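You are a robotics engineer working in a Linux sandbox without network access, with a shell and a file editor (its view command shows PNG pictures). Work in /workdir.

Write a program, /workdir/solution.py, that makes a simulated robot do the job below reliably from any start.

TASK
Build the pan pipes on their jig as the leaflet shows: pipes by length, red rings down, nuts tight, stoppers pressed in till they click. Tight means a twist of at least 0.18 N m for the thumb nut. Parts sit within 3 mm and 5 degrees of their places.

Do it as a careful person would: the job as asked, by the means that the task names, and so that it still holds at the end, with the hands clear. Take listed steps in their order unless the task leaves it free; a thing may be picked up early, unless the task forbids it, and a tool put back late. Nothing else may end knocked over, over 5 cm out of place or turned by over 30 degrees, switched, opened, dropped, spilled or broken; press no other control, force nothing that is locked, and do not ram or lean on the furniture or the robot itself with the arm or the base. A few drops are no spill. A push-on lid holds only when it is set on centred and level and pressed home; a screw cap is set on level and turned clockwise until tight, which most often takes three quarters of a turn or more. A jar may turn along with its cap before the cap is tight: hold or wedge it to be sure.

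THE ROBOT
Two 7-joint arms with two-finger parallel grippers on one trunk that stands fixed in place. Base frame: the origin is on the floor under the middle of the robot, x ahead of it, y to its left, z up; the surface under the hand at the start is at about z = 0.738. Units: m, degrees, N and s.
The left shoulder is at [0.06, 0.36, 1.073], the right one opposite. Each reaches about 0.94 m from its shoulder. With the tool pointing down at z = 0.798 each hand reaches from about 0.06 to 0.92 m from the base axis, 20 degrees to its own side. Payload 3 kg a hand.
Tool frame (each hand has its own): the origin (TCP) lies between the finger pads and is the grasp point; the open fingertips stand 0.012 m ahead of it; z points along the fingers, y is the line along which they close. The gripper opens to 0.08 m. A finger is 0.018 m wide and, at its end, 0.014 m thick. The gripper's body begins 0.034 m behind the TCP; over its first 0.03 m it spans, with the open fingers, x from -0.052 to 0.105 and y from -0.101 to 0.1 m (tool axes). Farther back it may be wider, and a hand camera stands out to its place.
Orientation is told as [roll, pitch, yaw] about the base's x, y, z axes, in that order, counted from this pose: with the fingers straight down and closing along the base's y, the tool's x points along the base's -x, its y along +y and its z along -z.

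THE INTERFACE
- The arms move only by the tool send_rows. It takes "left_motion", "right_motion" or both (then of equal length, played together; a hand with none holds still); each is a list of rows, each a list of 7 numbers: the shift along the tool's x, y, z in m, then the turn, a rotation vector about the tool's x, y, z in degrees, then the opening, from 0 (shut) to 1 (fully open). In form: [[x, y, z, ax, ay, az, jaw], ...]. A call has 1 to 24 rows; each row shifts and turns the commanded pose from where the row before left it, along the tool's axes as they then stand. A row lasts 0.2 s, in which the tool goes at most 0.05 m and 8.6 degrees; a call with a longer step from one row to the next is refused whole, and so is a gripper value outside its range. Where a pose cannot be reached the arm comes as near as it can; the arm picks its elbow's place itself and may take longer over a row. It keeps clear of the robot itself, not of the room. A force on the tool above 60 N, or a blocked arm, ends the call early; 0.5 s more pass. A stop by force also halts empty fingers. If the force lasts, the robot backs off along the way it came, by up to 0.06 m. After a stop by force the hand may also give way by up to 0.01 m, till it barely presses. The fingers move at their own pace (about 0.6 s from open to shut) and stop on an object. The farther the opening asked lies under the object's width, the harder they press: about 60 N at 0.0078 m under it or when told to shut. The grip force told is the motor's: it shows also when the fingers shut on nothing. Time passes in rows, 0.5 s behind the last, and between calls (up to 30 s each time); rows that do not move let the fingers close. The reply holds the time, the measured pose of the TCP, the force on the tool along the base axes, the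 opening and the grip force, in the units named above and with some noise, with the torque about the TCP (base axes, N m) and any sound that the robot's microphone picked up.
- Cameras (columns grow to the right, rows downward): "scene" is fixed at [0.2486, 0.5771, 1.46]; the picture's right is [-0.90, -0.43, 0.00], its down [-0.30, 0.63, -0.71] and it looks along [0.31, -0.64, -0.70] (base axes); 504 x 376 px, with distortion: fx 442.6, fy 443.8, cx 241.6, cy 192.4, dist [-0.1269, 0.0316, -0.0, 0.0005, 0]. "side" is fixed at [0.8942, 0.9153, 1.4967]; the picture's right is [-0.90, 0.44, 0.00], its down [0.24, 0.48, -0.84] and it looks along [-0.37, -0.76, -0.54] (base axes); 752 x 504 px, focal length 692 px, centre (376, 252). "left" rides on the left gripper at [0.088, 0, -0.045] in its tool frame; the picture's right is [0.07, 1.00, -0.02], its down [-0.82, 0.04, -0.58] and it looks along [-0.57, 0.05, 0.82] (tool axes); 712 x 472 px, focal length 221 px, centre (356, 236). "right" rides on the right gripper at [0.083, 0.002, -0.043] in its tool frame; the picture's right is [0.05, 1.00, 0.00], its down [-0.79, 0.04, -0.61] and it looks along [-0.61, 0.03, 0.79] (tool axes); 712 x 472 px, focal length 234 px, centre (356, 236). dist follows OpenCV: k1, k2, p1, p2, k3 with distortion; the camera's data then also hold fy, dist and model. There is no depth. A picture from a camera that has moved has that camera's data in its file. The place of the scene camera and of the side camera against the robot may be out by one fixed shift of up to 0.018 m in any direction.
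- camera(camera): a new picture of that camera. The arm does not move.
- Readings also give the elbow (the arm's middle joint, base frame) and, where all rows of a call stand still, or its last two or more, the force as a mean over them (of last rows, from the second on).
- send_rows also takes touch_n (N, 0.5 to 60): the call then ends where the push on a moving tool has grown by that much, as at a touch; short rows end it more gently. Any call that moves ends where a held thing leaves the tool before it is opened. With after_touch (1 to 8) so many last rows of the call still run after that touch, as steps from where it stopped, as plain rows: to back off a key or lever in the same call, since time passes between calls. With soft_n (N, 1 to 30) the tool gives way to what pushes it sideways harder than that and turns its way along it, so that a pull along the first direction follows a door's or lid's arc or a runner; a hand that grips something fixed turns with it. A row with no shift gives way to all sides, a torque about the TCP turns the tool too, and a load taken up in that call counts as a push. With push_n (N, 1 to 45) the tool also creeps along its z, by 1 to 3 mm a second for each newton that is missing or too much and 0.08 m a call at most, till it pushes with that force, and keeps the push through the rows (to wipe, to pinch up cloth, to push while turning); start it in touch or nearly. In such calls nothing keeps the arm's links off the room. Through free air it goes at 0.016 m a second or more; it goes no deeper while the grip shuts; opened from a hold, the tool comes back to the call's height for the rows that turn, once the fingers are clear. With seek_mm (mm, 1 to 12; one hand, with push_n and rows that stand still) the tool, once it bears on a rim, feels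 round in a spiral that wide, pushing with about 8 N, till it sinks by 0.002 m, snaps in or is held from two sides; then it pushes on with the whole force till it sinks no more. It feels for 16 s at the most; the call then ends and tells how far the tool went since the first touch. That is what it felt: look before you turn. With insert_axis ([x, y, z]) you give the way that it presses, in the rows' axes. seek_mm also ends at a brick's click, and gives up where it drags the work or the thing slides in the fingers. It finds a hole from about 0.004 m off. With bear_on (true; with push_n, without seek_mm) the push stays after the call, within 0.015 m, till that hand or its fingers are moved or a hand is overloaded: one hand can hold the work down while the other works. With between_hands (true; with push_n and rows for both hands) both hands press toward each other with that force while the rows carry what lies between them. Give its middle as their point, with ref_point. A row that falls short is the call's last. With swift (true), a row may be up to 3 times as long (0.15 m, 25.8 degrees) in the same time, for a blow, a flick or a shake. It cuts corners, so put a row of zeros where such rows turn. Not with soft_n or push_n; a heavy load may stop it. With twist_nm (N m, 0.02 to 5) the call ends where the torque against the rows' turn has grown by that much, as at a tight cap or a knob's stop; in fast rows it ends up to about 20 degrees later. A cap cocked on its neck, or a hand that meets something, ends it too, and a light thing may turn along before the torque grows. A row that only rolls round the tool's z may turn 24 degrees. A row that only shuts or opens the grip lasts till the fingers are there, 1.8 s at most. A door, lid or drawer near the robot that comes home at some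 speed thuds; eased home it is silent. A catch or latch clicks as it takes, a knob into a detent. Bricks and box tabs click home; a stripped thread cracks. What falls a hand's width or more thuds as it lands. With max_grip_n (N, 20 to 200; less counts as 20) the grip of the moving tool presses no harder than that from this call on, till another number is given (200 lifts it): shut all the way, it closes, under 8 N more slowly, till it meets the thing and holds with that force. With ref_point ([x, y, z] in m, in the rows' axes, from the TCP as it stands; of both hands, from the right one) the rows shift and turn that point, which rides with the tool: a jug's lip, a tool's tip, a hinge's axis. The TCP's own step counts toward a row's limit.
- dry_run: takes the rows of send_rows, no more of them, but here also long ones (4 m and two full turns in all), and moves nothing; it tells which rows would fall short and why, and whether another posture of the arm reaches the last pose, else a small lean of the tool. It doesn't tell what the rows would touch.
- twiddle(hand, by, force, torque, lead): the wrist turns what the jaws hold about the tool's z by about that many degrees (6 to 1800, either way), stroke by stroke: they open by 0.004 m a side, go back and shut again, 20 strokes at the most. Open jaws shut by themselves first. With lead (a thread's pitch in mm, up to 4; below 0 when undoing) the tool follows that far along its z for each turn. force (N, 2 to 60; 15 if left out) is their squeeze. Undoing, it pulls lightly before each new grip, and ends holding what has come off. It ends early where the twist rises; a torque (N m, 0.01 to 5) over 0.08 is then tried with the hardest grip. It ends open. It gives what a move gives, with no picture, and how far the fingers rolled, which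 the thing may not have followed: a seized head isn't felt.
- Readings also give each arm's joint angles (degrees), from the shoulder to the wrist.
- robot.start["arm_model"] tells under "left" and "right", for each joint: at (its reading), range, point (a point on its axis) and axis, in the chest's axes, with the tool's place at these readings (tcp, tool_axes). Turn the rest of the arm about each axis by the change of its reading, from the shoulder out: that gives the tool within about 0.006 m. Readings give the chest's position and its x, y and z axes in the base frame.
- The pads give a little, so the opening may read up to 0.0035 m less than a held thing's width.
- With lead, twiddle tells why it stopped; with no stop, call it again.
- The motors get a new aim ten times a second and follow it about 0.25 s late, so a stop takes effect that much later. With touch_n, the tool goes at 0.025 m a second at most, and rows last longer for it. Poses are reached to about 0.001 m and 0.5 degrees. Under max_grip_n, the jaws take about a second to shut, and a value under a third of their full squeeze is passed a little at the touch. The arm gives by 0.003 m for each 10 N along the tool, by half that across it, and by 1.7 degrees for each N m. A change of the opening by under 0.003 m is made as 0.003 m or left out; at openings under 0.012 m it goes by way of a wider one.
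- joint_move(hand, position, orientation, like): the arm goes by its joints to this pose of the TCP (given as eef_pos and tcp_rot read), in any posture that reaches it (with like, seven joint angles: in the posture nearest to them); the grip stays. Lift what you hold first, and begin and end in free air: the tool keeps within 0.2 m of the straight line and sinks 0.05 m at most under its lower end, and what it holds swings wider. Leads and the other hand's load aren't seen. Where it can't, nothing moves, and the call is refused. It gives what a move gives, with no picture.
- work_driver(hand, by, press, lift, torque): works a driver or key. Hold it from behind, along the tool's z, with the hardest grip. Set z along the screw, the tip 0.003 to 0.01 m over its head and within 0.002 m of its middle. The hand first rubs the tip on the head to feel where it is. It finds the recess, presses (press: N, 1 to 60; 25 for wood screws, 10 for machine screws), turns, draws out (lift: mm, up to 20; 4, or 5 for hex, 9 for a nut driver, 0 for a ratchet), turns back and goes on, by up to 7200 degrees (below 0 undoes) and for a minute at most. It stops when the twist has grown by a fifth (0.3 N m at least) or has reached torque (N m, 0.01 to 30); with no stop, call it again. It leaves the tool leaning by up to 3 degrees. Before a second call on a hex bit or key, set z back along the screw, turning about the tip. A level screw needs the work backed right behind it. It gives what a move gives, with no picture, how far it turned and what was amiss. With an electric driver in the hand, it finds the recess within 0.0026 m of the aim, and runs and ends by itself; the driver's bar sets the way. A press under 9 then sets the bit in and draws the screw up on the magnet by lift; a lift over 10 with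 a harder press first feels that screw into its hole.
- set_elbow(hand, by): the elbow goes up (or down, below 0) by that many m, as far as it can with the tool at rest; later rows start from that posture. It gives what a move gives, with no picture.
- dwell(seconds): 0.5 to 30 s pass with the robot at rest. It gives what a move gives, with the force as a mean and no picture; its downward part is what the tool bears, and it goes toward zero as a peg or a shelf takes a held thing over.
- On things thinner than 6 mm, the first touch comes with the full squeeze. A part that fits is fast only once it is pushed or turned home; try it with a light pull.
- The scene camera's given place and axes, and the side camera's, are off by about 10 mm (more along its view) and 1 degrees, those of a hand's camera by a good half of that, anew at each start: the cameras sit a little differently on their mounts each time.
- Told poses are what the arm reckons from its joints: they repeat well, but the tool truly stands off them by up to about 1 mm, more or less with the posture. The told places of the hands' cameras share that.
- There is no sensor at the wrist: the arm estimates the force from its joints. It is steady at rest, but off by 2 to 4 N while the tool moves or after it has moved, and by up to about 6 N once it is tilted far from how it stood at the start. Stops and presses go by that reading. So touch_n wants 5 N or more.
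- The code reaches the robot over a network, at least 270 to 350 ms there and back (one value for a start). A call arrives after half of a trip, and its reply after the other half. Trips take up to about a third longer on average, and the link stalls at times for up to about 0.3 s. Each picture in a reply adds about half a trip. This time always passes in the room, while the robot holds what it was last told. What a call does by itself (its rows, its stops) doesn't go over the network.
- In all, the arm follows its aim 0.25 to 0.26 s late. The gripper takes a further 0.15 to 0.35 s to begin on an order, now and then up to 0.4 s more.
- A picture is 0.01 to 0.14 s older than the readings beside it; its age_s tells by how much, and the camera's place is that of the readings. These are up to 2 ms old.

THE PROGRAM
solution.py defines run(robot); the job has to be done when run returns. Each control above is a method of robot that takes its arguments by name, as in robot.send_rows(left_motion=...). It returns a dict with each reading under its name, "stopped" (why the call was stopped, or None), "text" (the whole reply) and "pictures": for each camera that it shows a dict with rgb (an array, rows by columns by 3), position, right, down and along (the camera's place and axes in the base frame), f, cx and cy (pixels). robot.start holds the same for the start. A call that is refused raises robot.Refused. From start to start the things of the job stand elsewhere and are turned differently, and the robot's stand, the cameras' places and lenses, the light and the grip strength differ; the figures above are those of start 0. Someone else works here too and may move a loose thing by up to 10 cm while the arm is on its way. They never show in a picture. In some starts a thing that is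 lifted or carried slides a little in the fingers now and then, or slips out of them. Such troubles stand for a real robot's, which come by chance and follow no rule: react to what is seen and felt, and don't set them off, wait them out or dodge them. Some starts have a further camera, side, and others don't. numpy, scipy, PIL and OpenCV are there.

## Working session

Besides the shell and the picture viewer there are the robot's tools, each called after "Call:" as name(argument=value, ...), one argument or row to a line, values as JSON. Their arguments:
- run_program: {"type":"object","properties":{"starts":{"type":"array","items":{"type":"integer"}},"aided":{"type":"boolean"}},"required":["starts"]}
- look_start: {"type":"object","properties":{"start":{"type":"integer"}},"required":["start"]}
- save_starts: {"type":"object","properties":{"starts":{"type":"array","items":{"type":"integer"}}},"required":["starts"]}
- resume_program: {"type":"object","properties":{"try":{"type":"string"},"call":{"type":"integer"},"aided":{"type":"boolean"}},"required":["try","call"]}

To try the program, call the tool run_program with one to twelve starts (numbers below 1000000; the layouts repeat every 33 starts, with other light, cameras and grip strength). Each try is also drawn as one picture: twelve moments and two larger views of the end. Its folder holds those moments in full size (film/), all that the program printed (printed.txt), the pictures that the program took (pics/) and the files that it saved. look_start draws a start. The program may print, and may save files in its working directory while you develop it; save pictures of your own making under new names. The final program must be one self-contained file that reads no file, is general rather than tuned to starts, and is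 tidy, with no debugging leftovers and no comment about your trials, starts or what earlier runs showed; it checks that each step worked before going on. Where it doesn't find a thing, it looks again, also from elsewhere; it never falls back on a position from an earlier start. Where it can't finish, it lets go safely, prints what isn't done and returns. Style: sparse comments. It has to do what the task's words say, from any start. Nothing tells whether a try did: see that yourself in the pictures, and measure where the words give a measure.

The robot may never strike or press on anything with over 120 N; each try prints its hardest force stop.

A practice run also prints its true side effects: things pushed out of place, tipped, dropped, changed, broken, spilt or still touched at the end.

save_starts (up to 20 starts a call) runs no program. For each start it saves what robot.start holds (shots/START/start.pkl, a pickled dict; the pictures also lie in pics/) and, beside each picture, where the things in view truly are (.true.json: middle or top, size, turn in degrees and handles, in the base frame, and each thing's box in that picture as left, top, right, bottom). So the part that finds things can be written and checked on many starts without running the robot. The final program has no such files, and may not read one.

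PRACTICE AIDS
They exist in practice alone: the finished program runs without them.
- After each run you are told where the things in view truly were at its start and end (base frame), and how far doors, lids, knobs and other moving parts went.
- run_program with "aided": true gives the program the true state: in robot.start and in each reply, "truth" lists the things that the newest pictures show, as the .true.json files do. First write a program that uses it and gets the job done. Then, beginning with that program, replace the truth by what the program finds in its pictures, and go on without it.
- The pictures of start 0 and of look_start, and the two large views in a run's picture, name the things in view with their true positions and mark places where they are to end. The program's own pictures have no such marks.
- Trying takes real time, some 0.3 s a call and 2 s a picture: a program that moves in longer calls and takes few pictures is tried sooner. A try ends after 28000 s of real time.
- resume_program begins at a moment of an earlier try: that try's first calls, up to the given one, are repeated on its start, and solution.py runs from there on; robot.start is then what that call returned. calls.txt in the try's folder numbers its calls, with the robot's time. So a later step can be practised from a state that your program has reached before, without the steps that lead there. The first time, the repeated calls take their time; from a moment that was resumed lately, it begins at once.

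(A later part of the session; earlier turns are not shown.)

```bash
cd /workdir/src && cat f_job.py
```

```text
# x, z: the place on the jig; lead: how far above it the part meets the work; short: how far above it the part may stop.
Seat = namedtuple('Seat', 'name kind x z lead short')
BAND_TOP = POCKET_FLOOR + COLLAR_TOP + BAND_THICK
BAND_SEATS = [Seat('post band', 'post band', 0, POCKET_FLOOR, POCKET_TOP - POCKET_FLOOR, 2),
              Seat('plain band', 'plain band', 0, BAND_TOP - BAND_THICK, POST_TOP - COLLAR_TOP, 2)]
NUT_SEATS = [Seat(name, 'nut', x, BAND_TOP, POCKET_FLOOR + POST_TOP - BAND_TOP, 7.5)
             for name, x in (('right nut', -POST_X), ('left nut', POST_X))]
PIPE_SEATS = [Seat(kind, kind, x, JIG_TOP, BAND_TOP - JIG_TOP, 4) for kind, x in zip(PIPES, HOLES_X)]
STOPPER_SEATS = [Seat(f'stopper of {kind}', 'stopper', x, JIG_TOP + PIPES[kind] - SHANK, SHANK, 6.5)
                 for kind, x in zip(PIPES, HOLES_X)]
TIGHT = .32
GRIP_FORCE = {'band': 50, 'nut': 28, 'pipe': 28, 'stopper': 38}
# Where a camera looks at first: x toward its own side, y, distance, yaw and pitch.
TOUR = ((20, 0, 260, 0, 30), (20, 0, 240, 0, -5), (20, 0, 240, 50, 5), (20, 0, 210, -50, 30), (0, 0, 220, -100, 0),
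        (190, -110, 360, 0, 30), (310, -110, 360, 0, 30), (260, -20, 360, 0, 30))
# Where a part is tried in turn, along and across the camera's view, when it lands on the rim of its seat.
PECKS = (0, 0), (0, 0), (1, 0), (-1, 0), (0, .8), (0, -.8), (2, 0), (-2, 0), (1, .8), (-1, -.8), (1, -.8), (-1, .8)


def eye_over(point, distance, yaw=0., pitch=30.):
    """The tool pose whose camera looks at the point."""
    return tool(point, yaw, pitch) @ pose(np.multiply([.59, 0, -.81], distance) - [85, 0, -44])


def aligned(arm, goal, target):
    """The tool pose near the goal that puts the arm's load on the target."""
    turn = heading((inv(target) @ goal @ arm.grasp)[:3, 0])
    return target @ pose(yaw=round(turn / 180) * 180 if family(arm.load.kind) == 'band' else turn) @ inv(arm.grasp)


class Job:
    def __init__(self, robot):
        self.arms = [Arm(robot, side) for side in ('right', 'left')]
        self.bench = self.planner = self.origin = self.vanished = None
        self.parts, self.clicked = {}, set()

    def find_rings(self, arm):
        for spot in ((600, -120), (560, 60), (500, -260), (680, -200), (450, 0)):
            arm.move(arm.within_reach(tool([*spot, 1110], 0, 30)), rest=2)
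            view = arm.look()
            for row in find_rows(*view.discs(pose([580, 0, 755]), (330, 480), (6.2, 0, -1), (12.5, 1, 1)), RINGS_X, 1):
                return Thing('rings', row @ pose(-10 * UP))
        raise Trouble('the work is nowhere to be seen')

    def tour(self, arm, rings):
        """Calibrates the arm's camera on the row of rings and returns the views that show its half of the mat."""
        views, sightings = [], []
        for x, y, distance, yaw, pitch in TOUR:
            goal = eye_over(rings.world([x * arm.sign, y, 0]), distance, yaw * arm.sign, pitch)
            high = rings.T[2, 3] + (190 if views and x < 100 else 280)
            arm.follow(through(arm.aim, *map(arm.within_reach, (at_level(arm.aim, high), at_level(goal, high), goal))), 80, 3)
            views.append(arm.look())
            if len(views) == 1:
                mat = rings.world(list(itertools.product(range(-200, 201, 10), range(-50, 51, 10), [0])))
                arm.camera.gain = 128 / np.median(sample(views[0].rgb, views[0].project(mat[views[0].shows(mat)])), 0)
                fit([rings], views, (7, 7, 3, 0, 0, 1))
                centre_rings(rings, views)
            if sighting := sight_rings(views[-1], rings, 7):
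                sightings.append(sighting)
                error = calibrate(sightings, rings)
        arm.move(parking(rings, arm))
        if len(sightings) < 5 or error > 1:
            arm.camera = Camera()
            raise Trouble(f'the {arm.side} camera could not be calibrated')
        return [views[0], views[3], *views[-3:]]

    def locate(self):
        for arm in self.arms:
            arm.move(at_level(arm.aim, 1110))
        self.arms[1].move(tool([420, 420, 1110]))
        rings = self.find_rings(self.arms[0])
        views = [view for arm in self.arms for view in self.tour(arm, rings)]
        centre_rings(rings, views)
        fit([rings], views, (1, 1, 1, 0, 0, .3, .5))
        self.bench = Bench(rings)
        self.planner = Planner(self.bench, self.arms)
        self.follow_work(views[:2])
        self.bench.search(views)
        self.vanished = rings.middle

    def park(self, arm):
        spot = parking(self.bench.rings, arm)
        if apart(spot, arm.aim, 5, 5):
            arm.follow(self.planner.room(arm).route(spot, arm.gap))

    def travel(self, arm, goal, opening=None, ignore=()):
        self.park(self.planner.partner(arm))
        arm.follow(self.planner.room(arm, *ignore).route(goal, max(arm.gap, opening or 0)), opening, rest=2)

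    def look_at(self, point, distance):
        goal = eye_over(point, distance)
        arm = min(self.arms, key=lambda arm: norm(arm.within_reach(goal) - goal) + norm(arm.aim - goal) / 5)
        self.travel(arm, arm.within_reach(goal), 80)
        return arm.look()

    def survey(self, near):
        """Looks over the mat, beginning near that point, until nothing is missing."""
        spots = [(x, -90, 0) for x in (-330, -210, -70, 70, 210, 330)] + [(x, 70, 0) for x in (-280, -100, 100, 280)]
        spots = self.bench.rings.world(spots) + self.planner.whim * self.planner.random.normal(size=3) * [2, 2, 0]
        views = []
        for spot in sorted(spots, key=lambda spot: norm(spot - near)):
            if self.bench.missing:
                views.append(self.look_at(spot, 350))
                self.bench.search(views, 1)

    def observe(self, arm):
        view = arm.look()
        for thing in self.bench.check(view):
            self.vanished = thing.middle
        if self.vanished is not None:
            self.bench.search([view])
        return view

    def follow_work(self, views):
        if not (self.bench.follow_work(views) or self.bench.find_work(views[0]) and self.bench.follow_work(views)):
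            raise Trouble('the jig is not where it was')

    def follow_load(self, arm):
        """Takes a view and measures in it how the load lies in the fingers."""
        view, frame = arm.look(), arm.T
        trials = [self.bench.make(arm.load.kind, arm.load.T) for _ in range(2)]
        scores = [fit([trial], [view], spread, self.bench.things, frame, 3)
                  for trial, spread in zip(trials, ((.6, .4, .6, .3, 1, .3), (3, .4, 4, .3, 6, .3)))]
        if max(scores) < .7 * Bench.SURE[family(arm.load.kind)]:
            raise Trouble(f'the {arm.load.kind} is not held as planned')
        seen = trials[int(scores[1] > 1.1 * scores[0])]
        if seen.kind in PIPES:
            self.bench.follow_tip(seen, view, frame[:3, 3])
        arm.load.T, arm.grasp = seen.T, inv(frame) @ seen.T
        view.carried.append(seen)
        return view

    def pick(self, move):
        """Takes the thing, unless a closer look calls for a new plan."""
        arm, thing, bench = move.arm, move.thing, self.bench
        planned, clear, views = thing.T @ move.hold, 38 if thing.kind in PIPES else 26, []
        for lift in (115, clear):
            self.travel(arm, shifted(thing.T @ move.hold, UP * lift), move.opening, [thing])
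            views.append(self.observe(arm))
            if self.vanished is not None or apart(planned, thing.T @ move.hold, 4, 12):
                return False
        fit([thing], views, np.maximum(doubt_of(thing, .7), (0, 0, .7, 0, 0, 0)), bench.things)
        grip = thing.T @ move.hold
        arm.settle(shifted(grip, UP * (clear - 4)))
        if arm.descend(grip) > 2.5:
            raise Trouble(f'the fingers were stopped on the way to the {thing.kind}')
        arm.jaws(0, 2, max_grip_n=GRIP_FORCE[family(thing.kind)])
        if abs(arm.gap - move.width + 1) > (3 if move.rest is None else 9):
            arm.jaws(move.opening)
            raise Trouble(f'the grip missed the {thing.kind}')
        arm.load, arm.grasp = thing, pose((inv(arm.T) @ grip)[:3, 3] * [1, 0, 1]) @ inv(move.hold)
        self.origin = thing.T
        bench.loose.remove(thing)
        bench.held.append(thing)
        arm.rise(clear)
        return True

    def let_go(self, arm, place, among):
        thing, arm.load = arm.load, None
        thing.T = place
        self.bench.held.remove(thing)
        among.append(thing)
        arm.jaws(arm.gap + 6.5, 1)
        arm.rise(32)

    def put_down(self, arm, goal, target, place):
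        """Sets the load down in the target pose, from which it settles in the given place."""
        for _ in range(2):
            self.travel(arm, shifted(goal, UP * (32 if arm.load.kind in PIPES else 14)))
            self.follow_load(arm)
            goal = aligned(arm, goal, target)
        arm.move(at_level(goal, arm.aim[2, 3]))
        if arm.descend(goal, 3) > 4:
            raise Trouble(f'something is in the way under the {arm.load.kind}')
        self.let_go(arm, place, self.bench.loose)

    def host(self, seat):
        if seat.kind == 'stopper':
            return [self.parts[PIPE_SEATS[STOPPER_SEATS.index(seat)]]]
        return [self.parts[BAND_SEATS[0]]] if seat.kind == 'nut' else []

    def target(self, seat):
        jig = self.bench.jig
        at = jig.world([seat.x, 0, seat.z])
        for host in self.host(seat):
            at = host.world([seat.x, 0, seat.z - POCKET_FLOOR] if seat.kind == 'nut' else UP * (host.height - SHANK))
        return pose(at, heading(jig.T[:3, 0]))

    def lookout(self, arm, above):
        """A pose beside the given one from which the load does not hide its seat."""
        level = pose(yaw=angles(above)[0])[:3, :3]
        band = family(arm.load.kind) == 'band'
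        for back, side, lift in ((-70, 80, 10), (-20, 80, 10)) if band else ((0, 55, 60), (0, 50, 100), (0, 25, 70)):
            poses = np.array([shifted(above, level @ [back, side * sign, lift]) for sign in (1, -1)])
            best = self.planner.choose(self.planner.room(arm), poses, arm.gap)
            if best and best[0] < 15:
                return best[1]
        return shifted(above, 60 * UP)

    def sight(self, arm, goal, seat):
        """Measures the load and its seat from two places, and returns the tool pose that joins them."""
        views = []
        for first in (True, False):
            above = shifted(goal, UP * (seat.lead + 9))
            self.travel(arm, self.lookout(arm, above) if first else above, ignore=self.host(seat) * (not first))
            views.append(self.follow_load(arm))
            if seat.kind != 'stopper':
                self.follow_work(views)
            for host in self.host(seat):
                self.bench.follow_top(host, seat.x * (seat.kind == 'nut'), views)
            goal = aligned(arm, goal, self.target(seat))
        return goal

    def insert(self, arm, goal, seat):
        """Lowers the load and tells whether it has gone into its seat; if not, it is lifted clear again."""
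        arm.settle(shifted(goal, UP * (seat.lead + 4)))
        if arm.descend(goal, 2) < seat.short:
            self.follow_load(arm)
            seated = aligned(arm, arm.T, self.target(seat)) @ arm.grasp
            miss = np.abs(arm.load.cloud() - self.bench.make(seat.kind, seated).cloud()).max(0)
            if (miss < [5, 5, seat.short + 2]).all():
                return True
        arm.rise(goal[2, 3] + seat.lead + 9 - arm.aim[2, 3])
        return False

    def build_in(self, move, seat):
        arm, goal = move.arm, move.goal
        arm.snapped = False
        for x, y in PECKS:
            goal = self.sight(arm, goal, seat)
            if apart(goal, move.goal, np.inf, 25):
                raise Trouble(f'the {seat.kind} has turned in the fingers')
            if self.insert(arm, shifted(goal, apply(pose(yaw=angles(goal)[0]), [x, y, 0])), seat):
                self.let_go(arm, self.target(seat), self.bench.built)
                self.parts[seat] = move.thing
                if arm.snapped:
                    self.clicked.add(seat)
                return self.confirm(seat, [arm.look()], move.thing)
        raise Trouble(f'the {seat.kind} does not go in')

    def confirm(self, seat, views, thing):
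        """A part that is not seen on its seat is looked for; if it turns up elsewhere, its step has failed."""
        bench = self.bench
        if not bench.is_seated(thing, views, seat.short):
            count = sum(other.kind == thing.kind for other in bench.things)
            bench.built.remove(thing)
            self.survey(thing.middle)
            if sum(other.kind == thing.kind for other in bench.things) >= count:
                raise Trouble(f'the {seat.kind} did not stay in its place')
            bench.built.append(thing)

    def mount(self, seat):
        for _ in range(10):
            if self.vanished is not None or all(thing.kind != seat.kind for thing in self.bench.loose):
                self.survey(self.bench.rings.middle if self.vanished is None else self.vanished)
                self.vanished = None
            move = self.planner.plan(seat.kind, self.target(seat), *self.host(seat))
            if not move:
                raise Trouble(f'no {seat.kind} is within reach')
            if not self.pick(move):
                self.planner.whim += 1.5
            elif move.rest is None:
                return self.build_in(move, seat)
            else:
                self.put_down(move.arm, move.goal, move.goal @ inv(move.hold), move.rest)
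        raise Trouble(f'the {seat.kind} could not be taken')

    def tighten(self, seat):
        at = self.target(seat)[:3, 3] + 16.5 * UP
        arm, (yaw, stroke) = max(((arm, self.planner.sweep(arm, at)) for arm in self.arms),
                                 key=lambda pair: pair[1][1] - norm(pair[0].aim[:3, 3] - at) / 20)
        if stroke < 30:
            raise Trouble('there is no room to turn the nut')
        opening, turned = 24.6 * self.bench.scale + 7, 0
        self.travel(arm, tool(at + 35 * UP, yaw), opening)
        self.follow_work([arm.look()])
        at = self.target(seat)[:3, 3] + 16.5 * UP
        arm.settle(tool(at + 18 * UP, yaw))
        if arm.descend(tool(at, yaw)) > 3:
            raise Trouble('the fingers do not get round the nut')
        while turned < 3600:
            arm.move(tool(at, yaw), rest=0)
            arm.jaws(0, max_grip_n=GRIP_FORCE['nut'])
            if abs(arm.gap - 23.5 * self.bench.scale) > 3:
                raise Trouble('the grip missed the nut')
            stopped = arm.roll(stroke, 23.5 if turned + stroke < 1300 else 12, twist_nm=.2)
            done = (yaw - angles(arm.aim)[0] + 20) % 360 - 20
            tight = stopped and done < 25 and arm.roll(min(stroke, 75) - done, 3, twist_nm=TIGHT)
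            arm.jaws(opening)
            if tight:
                arm.rise(35)
                return self.confirm(seat._replace(short=1.5), [arm.look()], self.parts[seat])
            turned += stroke
            arm.roll(20 - (yaw - angles(arm.aim)[0] + 20) % 360, 23.5)
        raise Trouble('the nut does not get tight')

    def press(self, seat):
        """Presses the stopper home with the shut fingertips."""
        if seat in self.clicked:
            return
        stopper = self.parts[seat]
        poses = shifted(self.target(seat) @ ALL_ROUND @ DOWNWARD, UP * (STOPPER_HEIGHT * self.bench.scale + 12.3))
        best = cheapest((*choice, arm) for arm in self.arms
                        if (choice := self.planner.choose(self.planner.room(arm, stopper), poses, 0, 100)))
        if not best:
            raise Trouble('the stopper is out of reach')
        _, home, arm = best
        arm.snapped = False
        self.travel(arm, shifted(home, 14 * UP), 0)
        arm.descend(home, 2)
        for force in (15, 28, 44):
            if not arm.snapped:
                arm.send([], rest=6, push_n=force)
        arm.aim = arm.T
        arm.rise(25)
        if arm.snapped:
            self.clicked.add(seat)

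    def recover(self):
        """Brings both hands clear and empty; what one still holds goes back where it came from."""
        for arm in self.arms:
            load, arm.load = arm.load, None
            arm.send([], rest=4)
            arm.aim = arm.T
            if load and arm.gap < 8:
                self.bench.held.remove(load)
                self.vanished = load.middle
            else:
                arm.load = load
            if not arm.load and arm.opening < 5 < arm.gap:
                arm.jaws(arm.gap + 7)
            if arm.aim[2, 3] < 1060:
                arm.rise(60 if arm.load else 30)
            if arm.load:
                self.put_down(arm, self.origin @ inv(arm.grasp), self.origin, self.origin)

    def withdraw(self):
        for arm in sorted(self.arms, key=lambda arm: arm.aim[2, 3]):
            self.park(arm)

    def steps(self):
        yield 'find the work', self.locate
        for seat in BAND_SEATS + NUT_SEATS + PIPE_SEATS + STOPPER_SEATS:
            yield f'fit the {seat.name}', partial(self.mount, seat)
            if seat.kind == 'nut':
                yield f'tighten the {seat.name}', partial(self.tighten, seat)
        for seat in STOPPER_SEATS:
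            yield f'press the {seat.name}', partial(self.press, seat)
        yield 'bring the hands clear', self.withdraw

    def attempt(self, name, step, errors):
        for failures in range(6):
            try:
                if self.planner:
                    self.planner.whim = 4. * max(failures - 1, 0)
                if failures:
                    self.recover()
                step()
                return True
            except errors as error:
                print(f'{name}: {error}')
        return False


def run(robot):
    job, errors = Job(robot), (Trouble, robot.Refused)
    steps = list(job.steps())
    while steps and job.attempt(*steps[0], errors):
        steps.pop(0)
    if steps:
        if job.attempt('let go', job.recover, errors) and job.planner:
            job.attempt(*steps[-1], errors)
        print('Not done:', '; '.join(name for name, _ in steps[:-1] or steps))
    else:
        print('The pan pipes are built.')
```

```bash
cd /workdir/src && cat b_vision.py c_bench.py
```

```text
def sample(image, uv):
    uv = np.asarray(uv, 'f4')
    values = cv2.remap(image, uv.reshape(-1, uv.shape[-2], 2), None, cv2.INTER_CUBIC)
    return values.reshape(uv.shape[:-1] + image.shape[2:])


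def blur(image, sigma):
    return cv2.GaussianBlur(image, (0, 0), sigma)


def slopes(image):
    return cv2.Scharr(image, cv2.CV_32F, 1, 0) / 32, cv2.Scharr(image, cv2.CV_32F, 0, 1) / 32


def ramp(values, low, high):
    return np.clip((values - low) / (high - low), 0, 1)


class Camera:
    """What is learnt about a hand camera: how it truly sits, and its colour cast."""

    def __init__(self):
        self.mount, self.gain = np.eye(4), np.ones(3)


class View:
    def __init__(self, picture, camera, hand):
        self.rgb, self.f, self.camera, self.carried = np.asarray(picture['rgb']), picture['f'], camera, [hand]
        self.centre = np.array([picture['cx'], picture['cy']]) - .5
        self.told = pose(np.multiply(picture['position'], 1000))
        u, _, vt = np.linalg.svd(np.transpose([picture[axis] for axis in ('right', 'down', 'along')]))
        self.told[:3, :3] = u @ vt

    @property
    def T(self):
        return self.told @ self.camera.mount

    @property
    def eye(self):
        return self.T[:3, 3]

    def project(self, points):
        seen = apply(inv(self.T), points)
        return self.centre + self.f * seen[..., :2] / np.maximum(seen[..., 2:], 1)

    def ray(self, uv):
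        xy = (uv - self.centre) / self.f
        return unit(np.concatenate([xy, np.ones_like(xy[..., :1])], -1) @ self.T[:3, :3].T)

    def on_level(self, uv, z):
        ray = self.ray(uv)
        return self.eye + ray * (z - self.eye[2]) / np.minimum(ray[..., 2:], -1e-3)

    def in_line(self, thing, others):
        eye = self.eye
        across = np.eye(3) - np.outer(*[unit(thing.middle - eye)] * 2)
        return [other for other in others if norm(across @ (other.middle - eye)) < thing.radius + other.radius]

    def shows(self, points, scene=()):
        uv = self.project(points)
        seen = ((uv > 4) & (uv < np.array(self.rgb.shape[1::-1]) - 5)).all(1)
        for thing in (*self.carried, *scene):
            seen[seen] = ~thing.hides(self.eye, points[seen], .8 if thing in self.carried else -.15)
        return seen

    def shows_wood(self, points):
        wood = sample(self.levels[0][1], self.project(points))[:, WOOD]
        return wood.sum() > 3 and (wood - .7) @ self.shows(points) > .5

    @cached_property
    def features(self):
        r, g, b = cv2.split(np.log(blur(self.rgb.astype('f4'), .5) * self.camera.gain.astype('f4') + 20))
        return cv2.merge([(r + g + b) / 3, r - b, 1.5 * (g - r)])

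    @cached_property
    def levels(self):
        """Pyramid of edge direction (as a doubled angle) and of how wood-coloured, green and red each pixel is."""
        gx, gy = slopes(self.features)
        xx, yy, xy = (gx * gx).sum(2), (gy * gy).sum(2), (gx * gy).sum(2)
        strength = cv2.dilate(xx + yy, np.ones((3, 3))) + 3 * np.median(xx + yy) + 1e-4
        _, warm, green = cv2.split(blur(self.features, .6))
        leafy = ramp(np.minimum(green, green + 1.5 * warm), .06, .16)
        colours = [ramp(warm, .04, .14) * ramp(.15 * warm - green, -.03, .05), leafy, ramp(-green, .3, .5), 1 - leafy]
        levels = [(cv2.merge([(xx - yy) / strength, 2 * xy / strength]), cv2.merge(colours))]
        for _ in range(4):
            levels.append(tuple(cv2.pyrDown(image) for image in levels[-1]))
        return levels

    def discs(self, frame, half, *rims):
        """Map, 1.5 mm a cell in the frame's plane, of how well each rim (radius, feature, sign) fits there."""
        to_plane = np.array([[1.5, 0, -half[0]], [0, 1.5, -half[1]], [0, 0, 0], [0, 0, 1]])
        lens = np.array([[self.f, 0, self.centre[0], 0], [0, self.f, self.centre[1], 0], [0, 0, 1, 0]])
        flat = cv2.warpPerspective(self.features, lens @ inv(self.T) @ frame @ to_plane,
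                                   (int(half[0] / .75), int(half[1] / .75)),
                                   flags=cv2.INTER_CUBIC | cv2.WARP_INVERSE_MAP)
        score = 0
        for radius, feature, sign in rims:
            gx, gy = slopes(flat[..., feature])
            size = sign * (np.hypot(gx, gy) + .015)
            y, x = np.mgrid[-12:13, -12:13] * 1.5 + 1e-6
            ring = np.exp(-(np.hypot(x, y) - radius) ** 2 / 1.2)
            ring /= -ring.sum() * np.hypot(x, y) * len(rims)
            score = score + cv2.filter2D(gx / size, -1, ring * x) + cv2.filter2D(gy / size, -1, ring * y)
        return score, (frame @ to_plane)[:3]


class Trace:
    """The outline of a group of things in one view, and how it shifts there under small motions of the group."""

    def __init__(self, group, view, scene, frame=np.eye(4)):
        self.view, parts, self.total = view, [], 1e-9
        for thing in group:
            points, along, outward, colour = thing.outline(view.eye)
            uv = view.project(points)
            step = view.project(points + along / 10) - uv
            weight = np.minimum(norm(step, axis=1) * 5, 1)
            normal = unit(step[:, ::-1] * [1, -1])
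            normal *= np.sign(((view.project(points + outward / 10) - uv) * normal).sum(1))[:, None]
            seen = view.shows(points, view.in_line(thing, {*group, *scene} - {thing}))
            parts.append([a[seen] for a in (points, uv, normal, weight, colour)])
            self.total += weight.sum()
        points, self.uv, self.normal, self.weight, self.colour = map(np.concatenate, zip(*parts))
        arm, axes = points - frame[:3, 3], frame[:3, :3].T
        motions = [*axes, *(np.cross(axis, arm) * np.pi / 180 for axis in axes), arm / 100]
        self.shifts = np.array([view.project(points + m / 10) - self.uv for m in motions], 'f4') * 10
        self.share = self.weight.sum() / self.total

    def match(self, steps=np.zeros((1, 7)), level=0):
        """For each step, the summed weight of outline points that lie on an edge with the right colour inside."""
        if not len(self.uv):
            return np.zeros(len(steps))
        edges, colours = self.view.levels[level]
        uv = (self.uv.astype('f4') + np.tensordot(steps.astype('f4'), self.shifts, 1)) / 2 ** level
        (nx, ny), normal = self.normal.T, self.normal.astype('f4')
        edge = sample(edges, uv)
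        edge = edge[..., 0] * (nx * nx - ny * ny) + edge[..., 1] * 2 * nx * ny
        inner = sample(colours, (uv if level else uv.mean(0, keepdims=True)) - normal * (1 if level else 1.5))
        inner = inner[:, np.arange(len(nx)), self.colour]
        return (np.maximum(edge, 0) * (.15 + .85 * inner)) @ self.weight

    def score(self, level=0):
        return self.match(level=level)[0] / (self.weight.sum() + 2)

    def evidence(self, level=0):
        return self.match(level=level)[0] - .25 * self.weight.sum()


def fit(group, views, spread, scene=(), frame=None, rounds=2):
    """Moves the group onto the edges in the views; spread gives the doubt in x, y, z, their turns and size (%)."""
    random, spread = np.random.default_rng(0), np.array([*spread, 0][:7], float)
    frame = pose(group[0].middle, heading(group[0].T[:3, 0])) if frame is None else frame
    free, done = spread > 0, np.zeros(7)
    for turn in range(rounds):
        traces = [Trace(group, view, scene, frame) for view in views]
        shifts = np.concatenate([trace.shifts for trace in traces], 1).reshape(7, -1)[free]
        if not shifts.size:
            return 0.
        pixels = shifts @ shifts.T * 2 / shifts.shape[1]
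        mean, cov = np.zeros(free.sum()), np.diag(spread[free] ** 2)
        if turn:
            cov = inv(inv(cov) + pixels / 1.5 ** 2)
        for _ in range(16):
            width = np.sqrt(np.trace(cov @ pixels))
            if width < .12:
                break
            steps = np.zeros((60 * free.sum(), 7))
            steps[:, free] = random.multivariate_normal(mean, cov, len(steps))
            level = int(np.clip(np.log2(width / .9), 0, 4))
            scores = sum(trace.match(steps, level) for trace in traces)
            scores *= np.exp(-.004 * (((steps + done)[:, free] / spread[free]) ** 2).sum(1))
            best = steps[np.argsort(-scores)[:len(steps) // 8]][:, free]
            cov = .25 * cov + .75 * (np.atleast_2d(np.cov(best.T)) + .2 * np.outer(*[best.mean(0) - mean] * 2))
            mean = best.mean(0)
        step = np.zeros(7)
        step[free] = mean
        motion, done = frame @ twist(step) @ inv(frame), done + step
        frame = motion @ frame
        for thing in group:
            thing.T, thing.scale = motion @ thing.T, thing.scale * (1 + step[6] / 100)
    return sum(trace.match(step[None])[0] for trace in traces) / (sum(t.weight.sum() for t in traces) + 2)


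def peaks(image, threshold, count):
    rows, columns = np.nonzero((image == cv2.dilate(image, np.ones((7, 7)))) & (image > threshold))
    return np.c_[columns, rows][np.argsort(-image[rows, columns])[:count]].astype(float)


def find_discs(score, to_world, threshold, count):
    return [to_world @ [*peak, 1] for peak in peaks(score, threshold, count)]


def find_rows(score, to_world, places, count):
    """Poses of the best straight rows of discs at the given places, x pointing to the robot's left."""
    wide, found = cv2.dilate(score, np.ones((3, 3))) + score / 4, []
    ways = around(np.radians(np.arange(0, 360, .75)))[:, None, :2]
    for first, stretch in itertools.product(peaks(score, .4, 40), (.94, .96, .98, 1, 1.02, 1.04, 1.06)):
        cells = first + ways * ((places[0] - places) * stretch / 1.5)[:, None]
        totals = sample(wide, cells).mean(1)
        ends = np.c_[cells[totals.argmax(), [0, -1]], [1, 1]] @ to_world.T
        found.append((totals.max(), ends.mean(0), heading(ends[0] - ends[1]) % 180))
    rows = []
    for total, middle, yaw in sorted(found, key=lambda row: -row[0]):
        if total > .45 and len(rows) < count and all(norm(apply(inv(T), middle) / [10, 1, 1]) > 15 for T in rows):
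            rows.append(pose(middle, yaw))
    return rows


def crossing(first, second):
    """The point nearest to two lines, each given by two points, and how far they pass each other."""
    (a, u), (b, v) = ((start, unit(end - start)) for start, end in (first, second))
    s, t = np.linalg.lstsq(np.c_[u, -v], b - a, rcond=None)[0]
    return (a + s * u + b + t * v) / 2, norm(a + s * u - b - t * v)


def find_blobs(view, colour, z, radius, count):
    pixels = radius * view.f / (view.eye[2] - z)
    return peaks(blur(view.levels[0][1][..., colour], .55 * pixels), .25, count)


def calibrate(sightings, rings):
    """Finds the camera's mount and the row of rings that explain where the views saw the rings' centres."""
    camera, centres = sightings[0][0].camera, np.array(rings.holes)[:, :3]

    def misses(q):
        camera.mount, rings.T, rings.scale = twist(q), pose(q[6:9], q[9]), q[10] / 100
        return np.concatenate([(view.project(rings.world(centres)) - uv)[seen].ravel() for view, uv, seen in sightings])

    start = np.r_[np.zeros(6), rings.T[:3, 3], heading(rings.T[:3, 0]), 100]
    doubt = np.array([8, 8, 8, .7, .7, .7, 30, 30, 10, 5, 3]) * 5
    best = least_squares(lambda q: np.r_[misses(q), (q - start) / doubt], start, loss='soft_l1', f_scale=.4).x
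    return np.sqrt(np.mean(misses(best) ** 2))


def centre_rings(rings, views):
    """Slides the row by whole rings to where most of them are seen."""
    rows = [Thing('rings', rings.T @ pose([x * rings.scale, 0, 0]), rings.scale) for x in RINGS_X[:5] - RINGS_X[2]]
    rings.T = max(rows, key=lambda row: sum(Trace([row], view, ()).evidence() for view in views)).T


def sight_rings(view, rings, doubt):
    seen = Thing('rings', rings.T, rings.scale)
    fit([seen], [view], (doubt, doubt, doubt / 2, 0, 0, 1))
    score = fit([seen], [view], (1, 1, 2, 0, .7, .4))
    centres = seen.world(np.array(seen.holes)[:, :3])
    return (view, view.project(centres), view.shows(centres)) if score > .4 else None
def family(kind):
    return 'pipe' if kind in PIPES else kind.split()[-1]


def stance(thing):
    """1 if it stands, 0 if it lies, -1 if it stands on its head."""
    return round(thing.T[2, 2] * .8)


def doubt_of(thing, shift):
    if family(thing.kind) == 'band':
        return shift, shift, 2, 0, 1, shift / 3
    if not stance(thing):
        return shift, shift, 0, 0, 0, shift * 110 / thing.height
    return shift, shift, 0, 0, 0, 0


class Bench:
    """What is known of the work. The tray's x runs to the robot's left and its y toward the robot."""
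    SURE = {'band': .36, 'nut': .52, 'pipe': .38, 'stopper': .33, 'jig': .3}

    def __init__(self, rings):
        self.rings, self.scale, self.mat = rings, rings.scale, rings.T[2, 3]
        self.fixed = [rings, self.make('pegs', rings.T)]
        self.jig = self.make('jig', rings.T @ pose([0, -102.4 * self.scale, 0]))
        self.built, self.loose, self.held = [self.jig], [], []

    def make(self, kind, T):
        return Thing(kind, T, self.scale)

    @property
    def things(self):
        return self.fixed + self.built + self.loose

    @property
    def missing(self):
        kinds = [thing.kind for thing in self.things + self.held]
        return [kind for kind, count in KIT.items() if kinds.count(kind) < count]

    def ground(self, point):
        x, y, _ = self.rings.local(point)
        if (np.abs(self.jig.local(point)[:2]) < (113, 38)).all():
            return self.mat + JIG_TOP * self.scale
        return self.mat - 10 * (abs(x) > 400 or not -200 < y < 115)

    def spot(self, view, uv, height):
        """Where a thing stands that is seen at uv, that high over its support."""
        point = view.on_level(uv, self.mat + height * self.scale)
        return view.on_level(uv, self.ground(point) + height * self.scale)

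    def laid(self, kind, point, at, yaw=0., pitch=0.):
        return self.make(kind, pose(point, yaw, pitch) @ pose(-UP * at * self.scale))

    def discs(self, view, height, *rims):
        return view.discs(self.rings.T @ pose(UP * height * self.scale), (510, 270), *rims)

    def best_views(self, thing, views):
        traces = sorted((Trace([thing], view, self.things) for view in views), key=lambda trace: -trace.weight.sum())
        return [trace.view for trace in traces if trace.share > .4][:3]

    def evidence(self, thing, views, level=0):
        return sum(Trace([thing], view, self.things).evidence(level) for view in views)

    def variants(self, thing):
        """What looks like the thing in part: a pipe of another length, a band that lies some holes farther on."""
        shifts = HOLES_X[:7] - HOLES_X[3] if family(thing.kind) == 'band' else [0]
        return [self.make(kind, thing.T @ pose([shift * self.scale, 0, 0]))
                for kind in KIT if family(kind) == family(thing.kind) for shift in shifts]

    def best_variant(self, thing, views):
        fit([thing], views, doubt_of(thing, 3), self.things)
        thing = max(self.variants(thing), key=lambda variant: self.evidence(variant, views))
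        return -self.evidence(thing, views), views, [thing]

    def guess_bands(self, view, views):
        for T in find_rows(*self.discs(view, 17, (8.95 * self.scale, 0, -1)), HOLES_X * self.scale, 3):
            band = self.make('plain band', T @ pose(-UP * BAND_THICK))
            if self.is_free(band) and (best := self.best_views(band, views)):
                yield self.best_variant(band, best)

    def guess_nuts(self, view, _):
        for point in find_discs(*self.discs(view, NUT_HEIGHT, (12 * self.scale, 1, 1), (2.7, 0, -1)), .35, 14):
            nut = self.laid('nut', self.spot(view, view.project(point), NUT_HEIGHT), NUT_HEIGHT)
            yield norm(view.eye - point), [view], [nut]

    def guess_stoppers(self, view, _):
        for uv in find_blobs(view, GREEN, self.mat, 7, 60):
            yield norm(view.eye - view.on_level(uv, self.mat)), [view], self.stopper_readings(view, uv)

    def stopper_readings(self, view, uv):
        ways = [(8, yaw, 93) for yaw in range(0, 360, 30)] + [(15.7, 0, 0), (6.6, 0, 180)]
        if self.rings.distance(self.spot(view, uv, 25.7)[None] - 20 * UP)[0] < 0:
            ways.append((25.7, 0, 0))
        return [self.laid('stopper', self.spot(view, uv, z), 15.5, yaw, pitch) for z, yaw, pitch in ways]

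    def guess_lying_pipes(self, view, _):
        for uv in find_blobs(view, RED, self.mat, 4, 12):
            point, ways = self.spot(view, uv, 8.3), around(spaced(180) * np.pi)
            spokes = view.project(point + ways[:, None] * np.arange(15, 80, 5)[:, None])
            wood = sample(view.levels[2][1], spokes / 4)[..., WOOD].mean(1)
            if wood.max() > .6:
                yield self.best_variant(self.laid('pipe 8', point, 5, heading(ways[wood.argmax()]), 90), [view])

    def guess_standing_pipes(self, view, views):
        """Mouths under which this view and another one show cane."""
        for kind in set(PIPES) & set(self.missing):
            for point in find_discs(*self.discs(view, PIPES[kind], (6.1 * self.scale, 0, -1)), .65, 30):
                axis = point - np.linspace(4, PIPES[kind] * self.scale - 12, 8)[:, None] * UP
                if len(views) > 1 and view.shows_wood(axis) and sum(other.shows_wood(axis) for other in views) > 1:
                    pipe = self.laid(kind, self.spot(view, view.project(point), PIPES[kind]), PIPES[kind])
                    best = self.best_views(pipe, views) if self.is_free(pipe) and self.evidence(pipe, [view]) > 3 else []
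                    if len(best) > 1 and self.evidence(pipe, best) > 8:
                        yield self.best_variant(pipe, best)

    def is_free(self, thing):
        x, y, _ = self.rings.local(thing.middle)
        others = self.built + self.loose + [self.rings] * (thing.kind == 'nut')
        return abs(x) < 500 and -260 < y < 175 and all(
            other.distance(thing.world(thing.solids[:, :3])).min() > 2 and thing.distance(other.middle[None])[0] > 2
            for other in others if norm(other.middle - thing.middle) < other.radius + thing.radius)

    def best_reading(self, rivals, views):
        rivals = sorted(rivals, key=lambda thing: -self.evidence(thing, views, 1))[:4]
        scores = {thing: fit([thing], views, doubt_of(thing, 2), self.things) for thing in rivals}
        best = max(rivals, key=lambda thing: self.evidence(thing, views))
        return scores[best] / self.SURE[family(best.kind)], best

    def add(self, thing):
        if thing.kind in self.missing and self.is_free(thing):
            self.loose.append(thing)

    def adopt(self, guesses):
        """Takes the best reading of each guess: the clear ones in their rank's order first, then the faint ones."""
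        found = []
        for _, views, rivals in sorted(guesses, key=lambda guess: guess[0]):
            rivals = list(filter(self.is_free, rivals)) if {t.kind for t in rivals} & set(self.missing) else []
            if rivals and (views := self.best_views(rivals[0], views)):
                found.append(self.best_reading(rivals, views))
                if found[-1][0] > 1.35:
                    self.add(found[-1][1])
        for clearness, thing in sorted(found, key=lambda pair: -pair[0]):
            if clearness > 1:
                self.add(thing)

    def search(self, views, fresh=0):
        """Looks for what is missing in the views, or in so many last ones where the others are searched already."""
        for name, guess in (('pipe', self.guess_standing_pipes), ('band', self.guess_bands), ('stopper', self.guess_stoppers),
                            ('nut', self.guess_nuts), ('pipe', self.guess_lying_pipes)):
            if name in map(family, self.missing):
                self.adopt(place for view in views[-fresh:] for place in guess(view, views))

    def check(self, view):
        """Follows the loose things that the view shows well. Forgets and returns those that are gone."""
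        gone = []
        for thing in list(self.loose):
            sight = view.eye - thing.middle
            if norm(sight) > 380 or unit(sight)[2] < .7 or Trace([thing], view, self.things).share < .55:
                continue
            self.loose.remove(thing)
            seen = max((t for t in self.variants(thing) if t.kind == thing.kind), key=lambda t: self.evidence(t, [view], 1))
            clearness, seen = self.best_reading([seen, self.make(thing.kind, thing.T)][:1 + apart(seen.T, thing.T, 1, 1)], [view])
            if thing.kind == 'stopper' and norm(sight) < 220:
                rivals = self.stopper_readings(view, view.project(seen.world([0, 0, 15.5])))
                clearness, seen = self.best_reading([seen] + rivals, [view])
            thing.T = seen.T
            (self.loose if clearness > .85 else gone).append(thing)
        return gone

    def move_work(self, motion):
        for thing in self.built:
            thing.T = motion @ thing.T

    def follow_work(self, views):
        """Fits the upper band on the jig, or else the jig, and moves the rest of the work with it."""
        mark = self.built[:3][-1]
        seen = self.make(mark.kind, mark.T)
        score = fit([seen], views, (1.5, 1.5, .7 * (mark is not self.jig), 0, 0, .5), set(self.things) - {mark}, rounds=3)
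        if score > self.SURE[family(mark.kind)]:
            self.move_work(seen.T @ inv(mark.T))
            return True
        return False

    def follow_top(self, thing, x, views):
        """Measures the top of a post or of a pipe in the jig; the holes of the upper band leave both some play."""
        radius, mouths = (PIPE_RADIUS, thing.holes) if thing.kind in PIPES else (2.8, [])
        top = Thing(thing.kind, thing.T, self.scale, (np.array([rod(x, 0, radius, (thing.height - 25, thing.height))]), mouths))
        spread = 1.2, 1.2, .5 * (len(views) > 1 and thing.kind in PIPES), 0, 0, 0
        if fit([top], views, spread, set(self.things) - {thing}) > self.SURE['jig']:
            thing.T = top.T

    def follow_tip(self, pipe, view, pivot):
        """Tilts a held pipe about the pivot so that its red ring lies where the view shows it."""
        facing = np.radians(heading(pipe.local(view.eye)))
        ring = around(facing + 1.3 * spaced(15)) * PIPE_RADIUS + 5.3 * UP
        if view.shows(pipe.world(ring), self.things).all():
            shifts = np.array(list(itertools.product(np.arange(-12, 12, .2), np.arange(-6, 6, .2), [0])))
            redness = np.maximum(-view.features[..., 2] - .2, 0) ** 2
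            scores = sample(redness, view.project(pipe.world(ring + shifts[:, None]))).mean(1)
            if scores.max() > .04:
                old, new = unit(pipe.world([5.3 * UP, 5.3 * UP + shifts[scores.argmax()]]) - pivot)
                pipe.T = twist([*pivot, *np.degrees(np.cross(old, new))]) @ pose(-pivot) @ pipe.T

    def is_seated(self, thing, views, short):
        seen = self.make(thing.kind, shifted(thing.T, UP * short / 2))
        score = fit([seen], views, (1, 1, short / 2, 0, 0, 0), set(self.things) - {thing})
        return score > .75 * self.SURE[family(thing.kind)] and norm((seen.middle - thing.middle) / [4, 4, short + 2]) < 1.2

    def find_work(self, view):
        """Searches the view for a jig that has been moved."""
        trace, shifts = Trace([self.jig], view, self.things, self.jig.T), range(-120, 121, 8)
        steps = np.array([(x, y, 0, 0, 0, yaw, 0) for x in shifts for y in shifts for yaw in range(-24, 25, 3)])
        trials = [self.make('jig', self.jig.T @ twist(step)) for step in steps[np.argsort(-trace.match(steps, 2))[:12]]]
        score, best = max(((fit([jig], [view], (5, 5, 0, 0, 0, 2)), jig) for jig in trials), key=lambda pair: pair[0])
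        if score > self.SURE['jig']:
            self.move_work(best.T @ inv(self.jig.T))
        return score > self.SURE['jig']
```

```bash
cd /workdir/src && cat z_debug.py; cat ../dev/build.py ../dev/ed.py; ls /workdir /workdir/runs 2>/dev/null | head -60
```

```text
import pickle as _pk, time as _tm, base64 as _b64, traceback as _tb
np.set_printoptions(precision=2, suppress=True, linewidth=200)
cv2.setNumThreads(1)
_D = dict(n=0, calls=0, job=None, t=0, t0=_tm.time(), truth={})
def _log(*a): print('%6.1f #%d' % (_D['t'], _D['calls']), *a, file=open('log.txt', 'a'))
def _p(T): return '[%.1f %.1f %.1f | %.1f %.1f %.1f]' % (*T[:3, 3], *angles(T))
def _d(a, b): s = inv(a) @ b; return np.r_[s[:3, 3], Rotation.from_matrix(s[:3, :3]).as_rotvec(degrees=True)]
def _state(j):
    b = j.bench
    if not b: return None
    return dict(rings=(b.rings.T, b.scale), built=[(t.kind, t.T) for t in b.built], loose=[(t.kind, t.T) for t in b.loose],
                held=[(t.kind, t.T) for t in b.held], cams={a.side: (a.camera.mount, a.camera.gain) for a in j.arms},
                parts={s.name: b.built.index(t) for s, t in j.parts.items() if t in b.built}, clicked=[s.name for s in j.clicked])
class _Robot:
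    def __init__(s, r): s.r, s.start, s.Refused = r, r.start, r.Refused
    def __getattr__(s, name):
        def call(**k):
            R = getattr(s.r, name)(**k); _D['calls'] += 1; _D['t'] = R.get('time', _D['t'])
            if name == 'camera':
                _D['pic'] = R['pictures'][k['camera']]; _D['tr'] = R.get('truth')
            else:
                h = 'left' if 'left_motion' in k or k.get('hand') == 'left' else 'right'; rows = k.get(h + '_motion', [])
                _log('   .', h[0], len(rows), {a: b for a, b in k.items() if 'motion' not in a} or '', np.array(R[h + '_eef_pos']) * 1000, R[h + '_tcp_rot'][::-1],
                     'F', R[h + '_ft_force'], 'Tz', R[h + '_ft_torque'][2], 'gap %.1f' % (R[h + '_finger_gap'] * 1000), R[h + '_grasp_force'],
                     (R['stopped'] or '')[11:75], R.get('heard') or '', [l[:260] for l in R['text'].split('\n') if 'short' in l or 'reach' in l] or '')
            return R
        return call
def _wrap(cls, name, before=None, after=None):
    f = getattr(cls, name)
    def g(s, *a, **k):
        m = before(s, *a, **k) if before else None
        r = f(s, *a, **k)
        if after: after(s, m, r, *a, **k)
        return r
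    setattr(cls, name, g)
def _look(arm, m, v):
    P = dict(_D['pic']); P['rgb'] = cv2.imencode('.png', v.rgb)[1]
    _pk.dump(dict(pic=P, side=arm.side, T=arm.T, gap=arm.gap, state=_state(_D['job']), truth=_D['tr'], call=_D['calls']), open('v%03d.pkl' % _D['n'], 'wb'))
    v.n = _D['n']; _log('  look v%03d' % _D['n'], arm.side, _tb.extract_stack()[-3].name); _D['n'] += 1
_wrap(Arm, 'look', None, _look)
def _true(t):
    L = _D.get('tr') or []; L = L['things'] if isinstance(L, dict) else L
    e = sorted((t.middle - np.array(x['centre']) * 1000 for x in L if 'centre' in x), key=norm)
    return 'err %s' % e[0] if e and norm(e[0]) < 12 else ''
_wrap(Planner, 'plan', lambda s, *a: _tm.time(), lambda s, t, m, *a: _log(' PLAN %.0fs' % (_tm.time() - t), m and (m.arm.side, m.thing.kind, stance(m.thing), 'cost %.0f' % m.cost, 'at', s.bench.rings.local(m.thing.middle).round().tolist(), _p(m.thing.T @ m.hold), 'open %.1f' % m.opening, 'build' if m.rest is None else 'rest', _p(m.goal))))
_wrap(Job, 'follow_load', lambda s, arm: arm.grasp, lambda s, g, r, arm: _log('  load moved', _d(inv(arm.grasp), inv(g)), 'tip', (arm.grasp - g)[:3, 3], 'score', np.array(_D['fits'][-2:]), _true(arm.load)))
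_wrap(Bench, 'follow_work', lambda s, v: s.jig.T, lambda s, T, r, v: _log('  work moved', r, _d(T, s.jig.T), '%.2f' % _D['fits'][-1], _true(s.built[:3][-1])))
_wrap(Bench, 'follow_top', lambda s, p, x, v: p.T, lambda s, T, r, p, x, v: _log('  top moved', _d(T, p.T)[:3], '%.2f' % _D['fits'][-1]))
_wrap(Bench, 'check', None, lambda s, m, r, v: r and _log('  GONE', [(t.kind, s.rings.local(t.middle).round().tolist()) for t in r]))
_wrap(Bench, 'search', lambda s, *a: list(s.loose), lambda s, m, r, *a: _log('  search', [(t.kind, stance(t), s.rings.local(t.middle).round().tolist()) for t in s.loose if t not in m], 'missing', s.missing))
_wrap(Bench, 'is_seated', None, lambda s, m, r, t, v, sh: _log('  seated' if r else '  NOT SEATED', t.kind, '%.2f' % _D['fits'][-1], _true(t)))
_wrap(Arm, 'descend', None, lambda s, m, r, g, *a: _log('  descend left %.1f' % r, 'off', (s.T - g)[:2, 3]))
_wrap(Job, 'pick', lambda s, mv: mv.thing.T, lambda s, T, r, mv: _log('  picked', r, r and _d(T, s.origin), 'gap %.1f of %.1f' % (mv.arm.gap, mv.width)))
_wrap(Job, 'insert', None, lambda s, m, r, arm, g, seat: _log('  inserted', r, _d(aligned(arm, arm.T, s.target(seat)) @ arm.grasp, arm.load.T)))
_wrap(Arm, 'follow', None, lambda s, m, r, P, *a, **k: apart(P[-1], s.T, 3, 2) and _log('  MISSED', _p(P[-1]), _p(s.T), s.read('joint angles'), s.reply['text'][-300:].replace('\n', ' ')))
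_wrap(Job, 'tour', None, lambda s, m, r, arm, rings: _log('  CAMERA', _d(np.eye(4), arm.camera.mount), 'rings', rings.T[:3, 3], '%.2f' % heading(rings.T[:3, 0]), '%.4f' % rings.scale))
_fit = fit
def fit(*a, **k):
    r = _fit(*a, **k); _D['fits'] = _D.get('fits', [])[-3:] + [r]; return r
_cal = calibrate
def calibrate(*a):
    r = _cal(*a); _log('  rms %.2f' % r, len(a[0])); return r
class _Quit(BaseException): pass
_attempt = Job.attempt
def _att(s, name, step, errors):
    _log('STEP', name, 'real %.0fs' % (_tm.time() - _D['t0']))
    _pk.dump((name, _state(s)), open('s%04d.pkl' % _D['calls'], 'wb'))
    def g():
        try: return step()
        except Exception as e:
            _log('TROUBLE', repr(e), '' if isinstance(e, Trouble) else _tb.format_exc()); _D['bad'] = _D.get('bad', 0) + 1
            if _D['bad'] > _MAXBAD or not isinstance(e, errors): raise _Quit from None
            raise
    return _attempt(s, name, g, errors)
Job.attempt = _att
_steps = Job.steps
def _st(s):
    _D['job'] = s; L = list(_steps(s))
    if _RESUME:
        _D['calls'], (name, S) = _pk.loads(_b64.b64decode(_RESUME))
        b = s.bench = Bench(Thing('rings', *S['rings'])); s.planner = Planner(b, s.arms)
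        b.built, b.loose = ([b.make(*x) for x in S[k]] for k in ('built', 'loose')); b.jig = b.built[0]
        for a in s.arms: a.camera.mount, a.camera.gain = S['cams'][a.side]
        seats = {x.name: x for x in BAND_SEATS + NUT_SEATS + PIPE_SEATS + STOPPER_SEATS}
        s.parts = {seats[k]: b.built[i] for k, i in S['parts'].items()}; s.clicked = {seats[k] for k in S['clicked']}
        L = L[[n for n, _ in L].index(name):]
    return L[:[n for n, _ in L].index(_STOP)] + L[-1:] if _STOP else L
Job.steps = _st
_run = run
def run(robot):
    try: _run(_Robot(robot))
    except _Quit: print('QUIT')
    _log('END real %.0fs' % (_tm.time() - _D['t0']))
# usage: build.py [final] [resume=TRY:CALL] [stop="step name"] [bad=N]
import sys,glob,pickle,base64
o=dict(a.split('=',1) if '=' in a else (a,1) for a in sys.argv[1:])
src='\n\n'.join(open(f).read() for f in sorted(glob.glob('/workdir/src/[a-y]_*.py')))
if 'final' not in o:
    r=''
    if 'resume' in o:
        t,c=o['resume'].split(':'); r=base64.b64encode(pickle.dumps((int(c),pickle.load(open(f'/workdir/runs/{t}/s{int(c):04d}.pkl','rb'))))).decode()
    src+=f"\n\n_RESUME={r!r}\n_STOP={o.get('stop')!r}\n_MAXBAD={int(o.get('bad',25))}\n"+open('/workdir/src/z_debug.py').read()
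compile(src,'s','exec'); open('/workdir/solution.py','w').write(src); print(len(src.splitlines()),'lines')
import glob
def sub(old,new,count=1):
    hits=[f for f in glob.glob('/workdir/src/*.py') if old in open(f).read()]
    assert len(hits)==1 or (count==0 and hits),(len(hits),old)
    for f in hits:
        s=open(f).read(); assert count==0 or s.count(old)==count,(s.count(old),old); open(f,'w').write(s.replace(old,new))
def cut(a,b,new):
    hits=[f for f in glob.glob('/workdir/src/[a-y]*.py') if a in open(f).read()]; assert len(hits)==1,(len(hits),a)
    s=open(hits[0]).read(); i=s.index(a); j=s.index(b,i+1) if b else len(s); open(hits[0],'w').write(s[:i]+new+s[j:])
/workdir:
dev
pics
runs
shots
solution.py
src
start0

/workdir/runs:
002_start0
004_start0
005_start1
005_start14
005_start17
005_start18
005_start3
005_start33
005_start36
005_start4
005_start43
005_start67
005_start7
005_start8
006_start0
007_start0
008_start0
009_start0
009_start1
009_start14
009_start8
010_start0
010_start1
010_start14
010_start8
011_start0
011_start1
011_start14
011_start8
012_start0
012_start1
012_start14
012_start8
```

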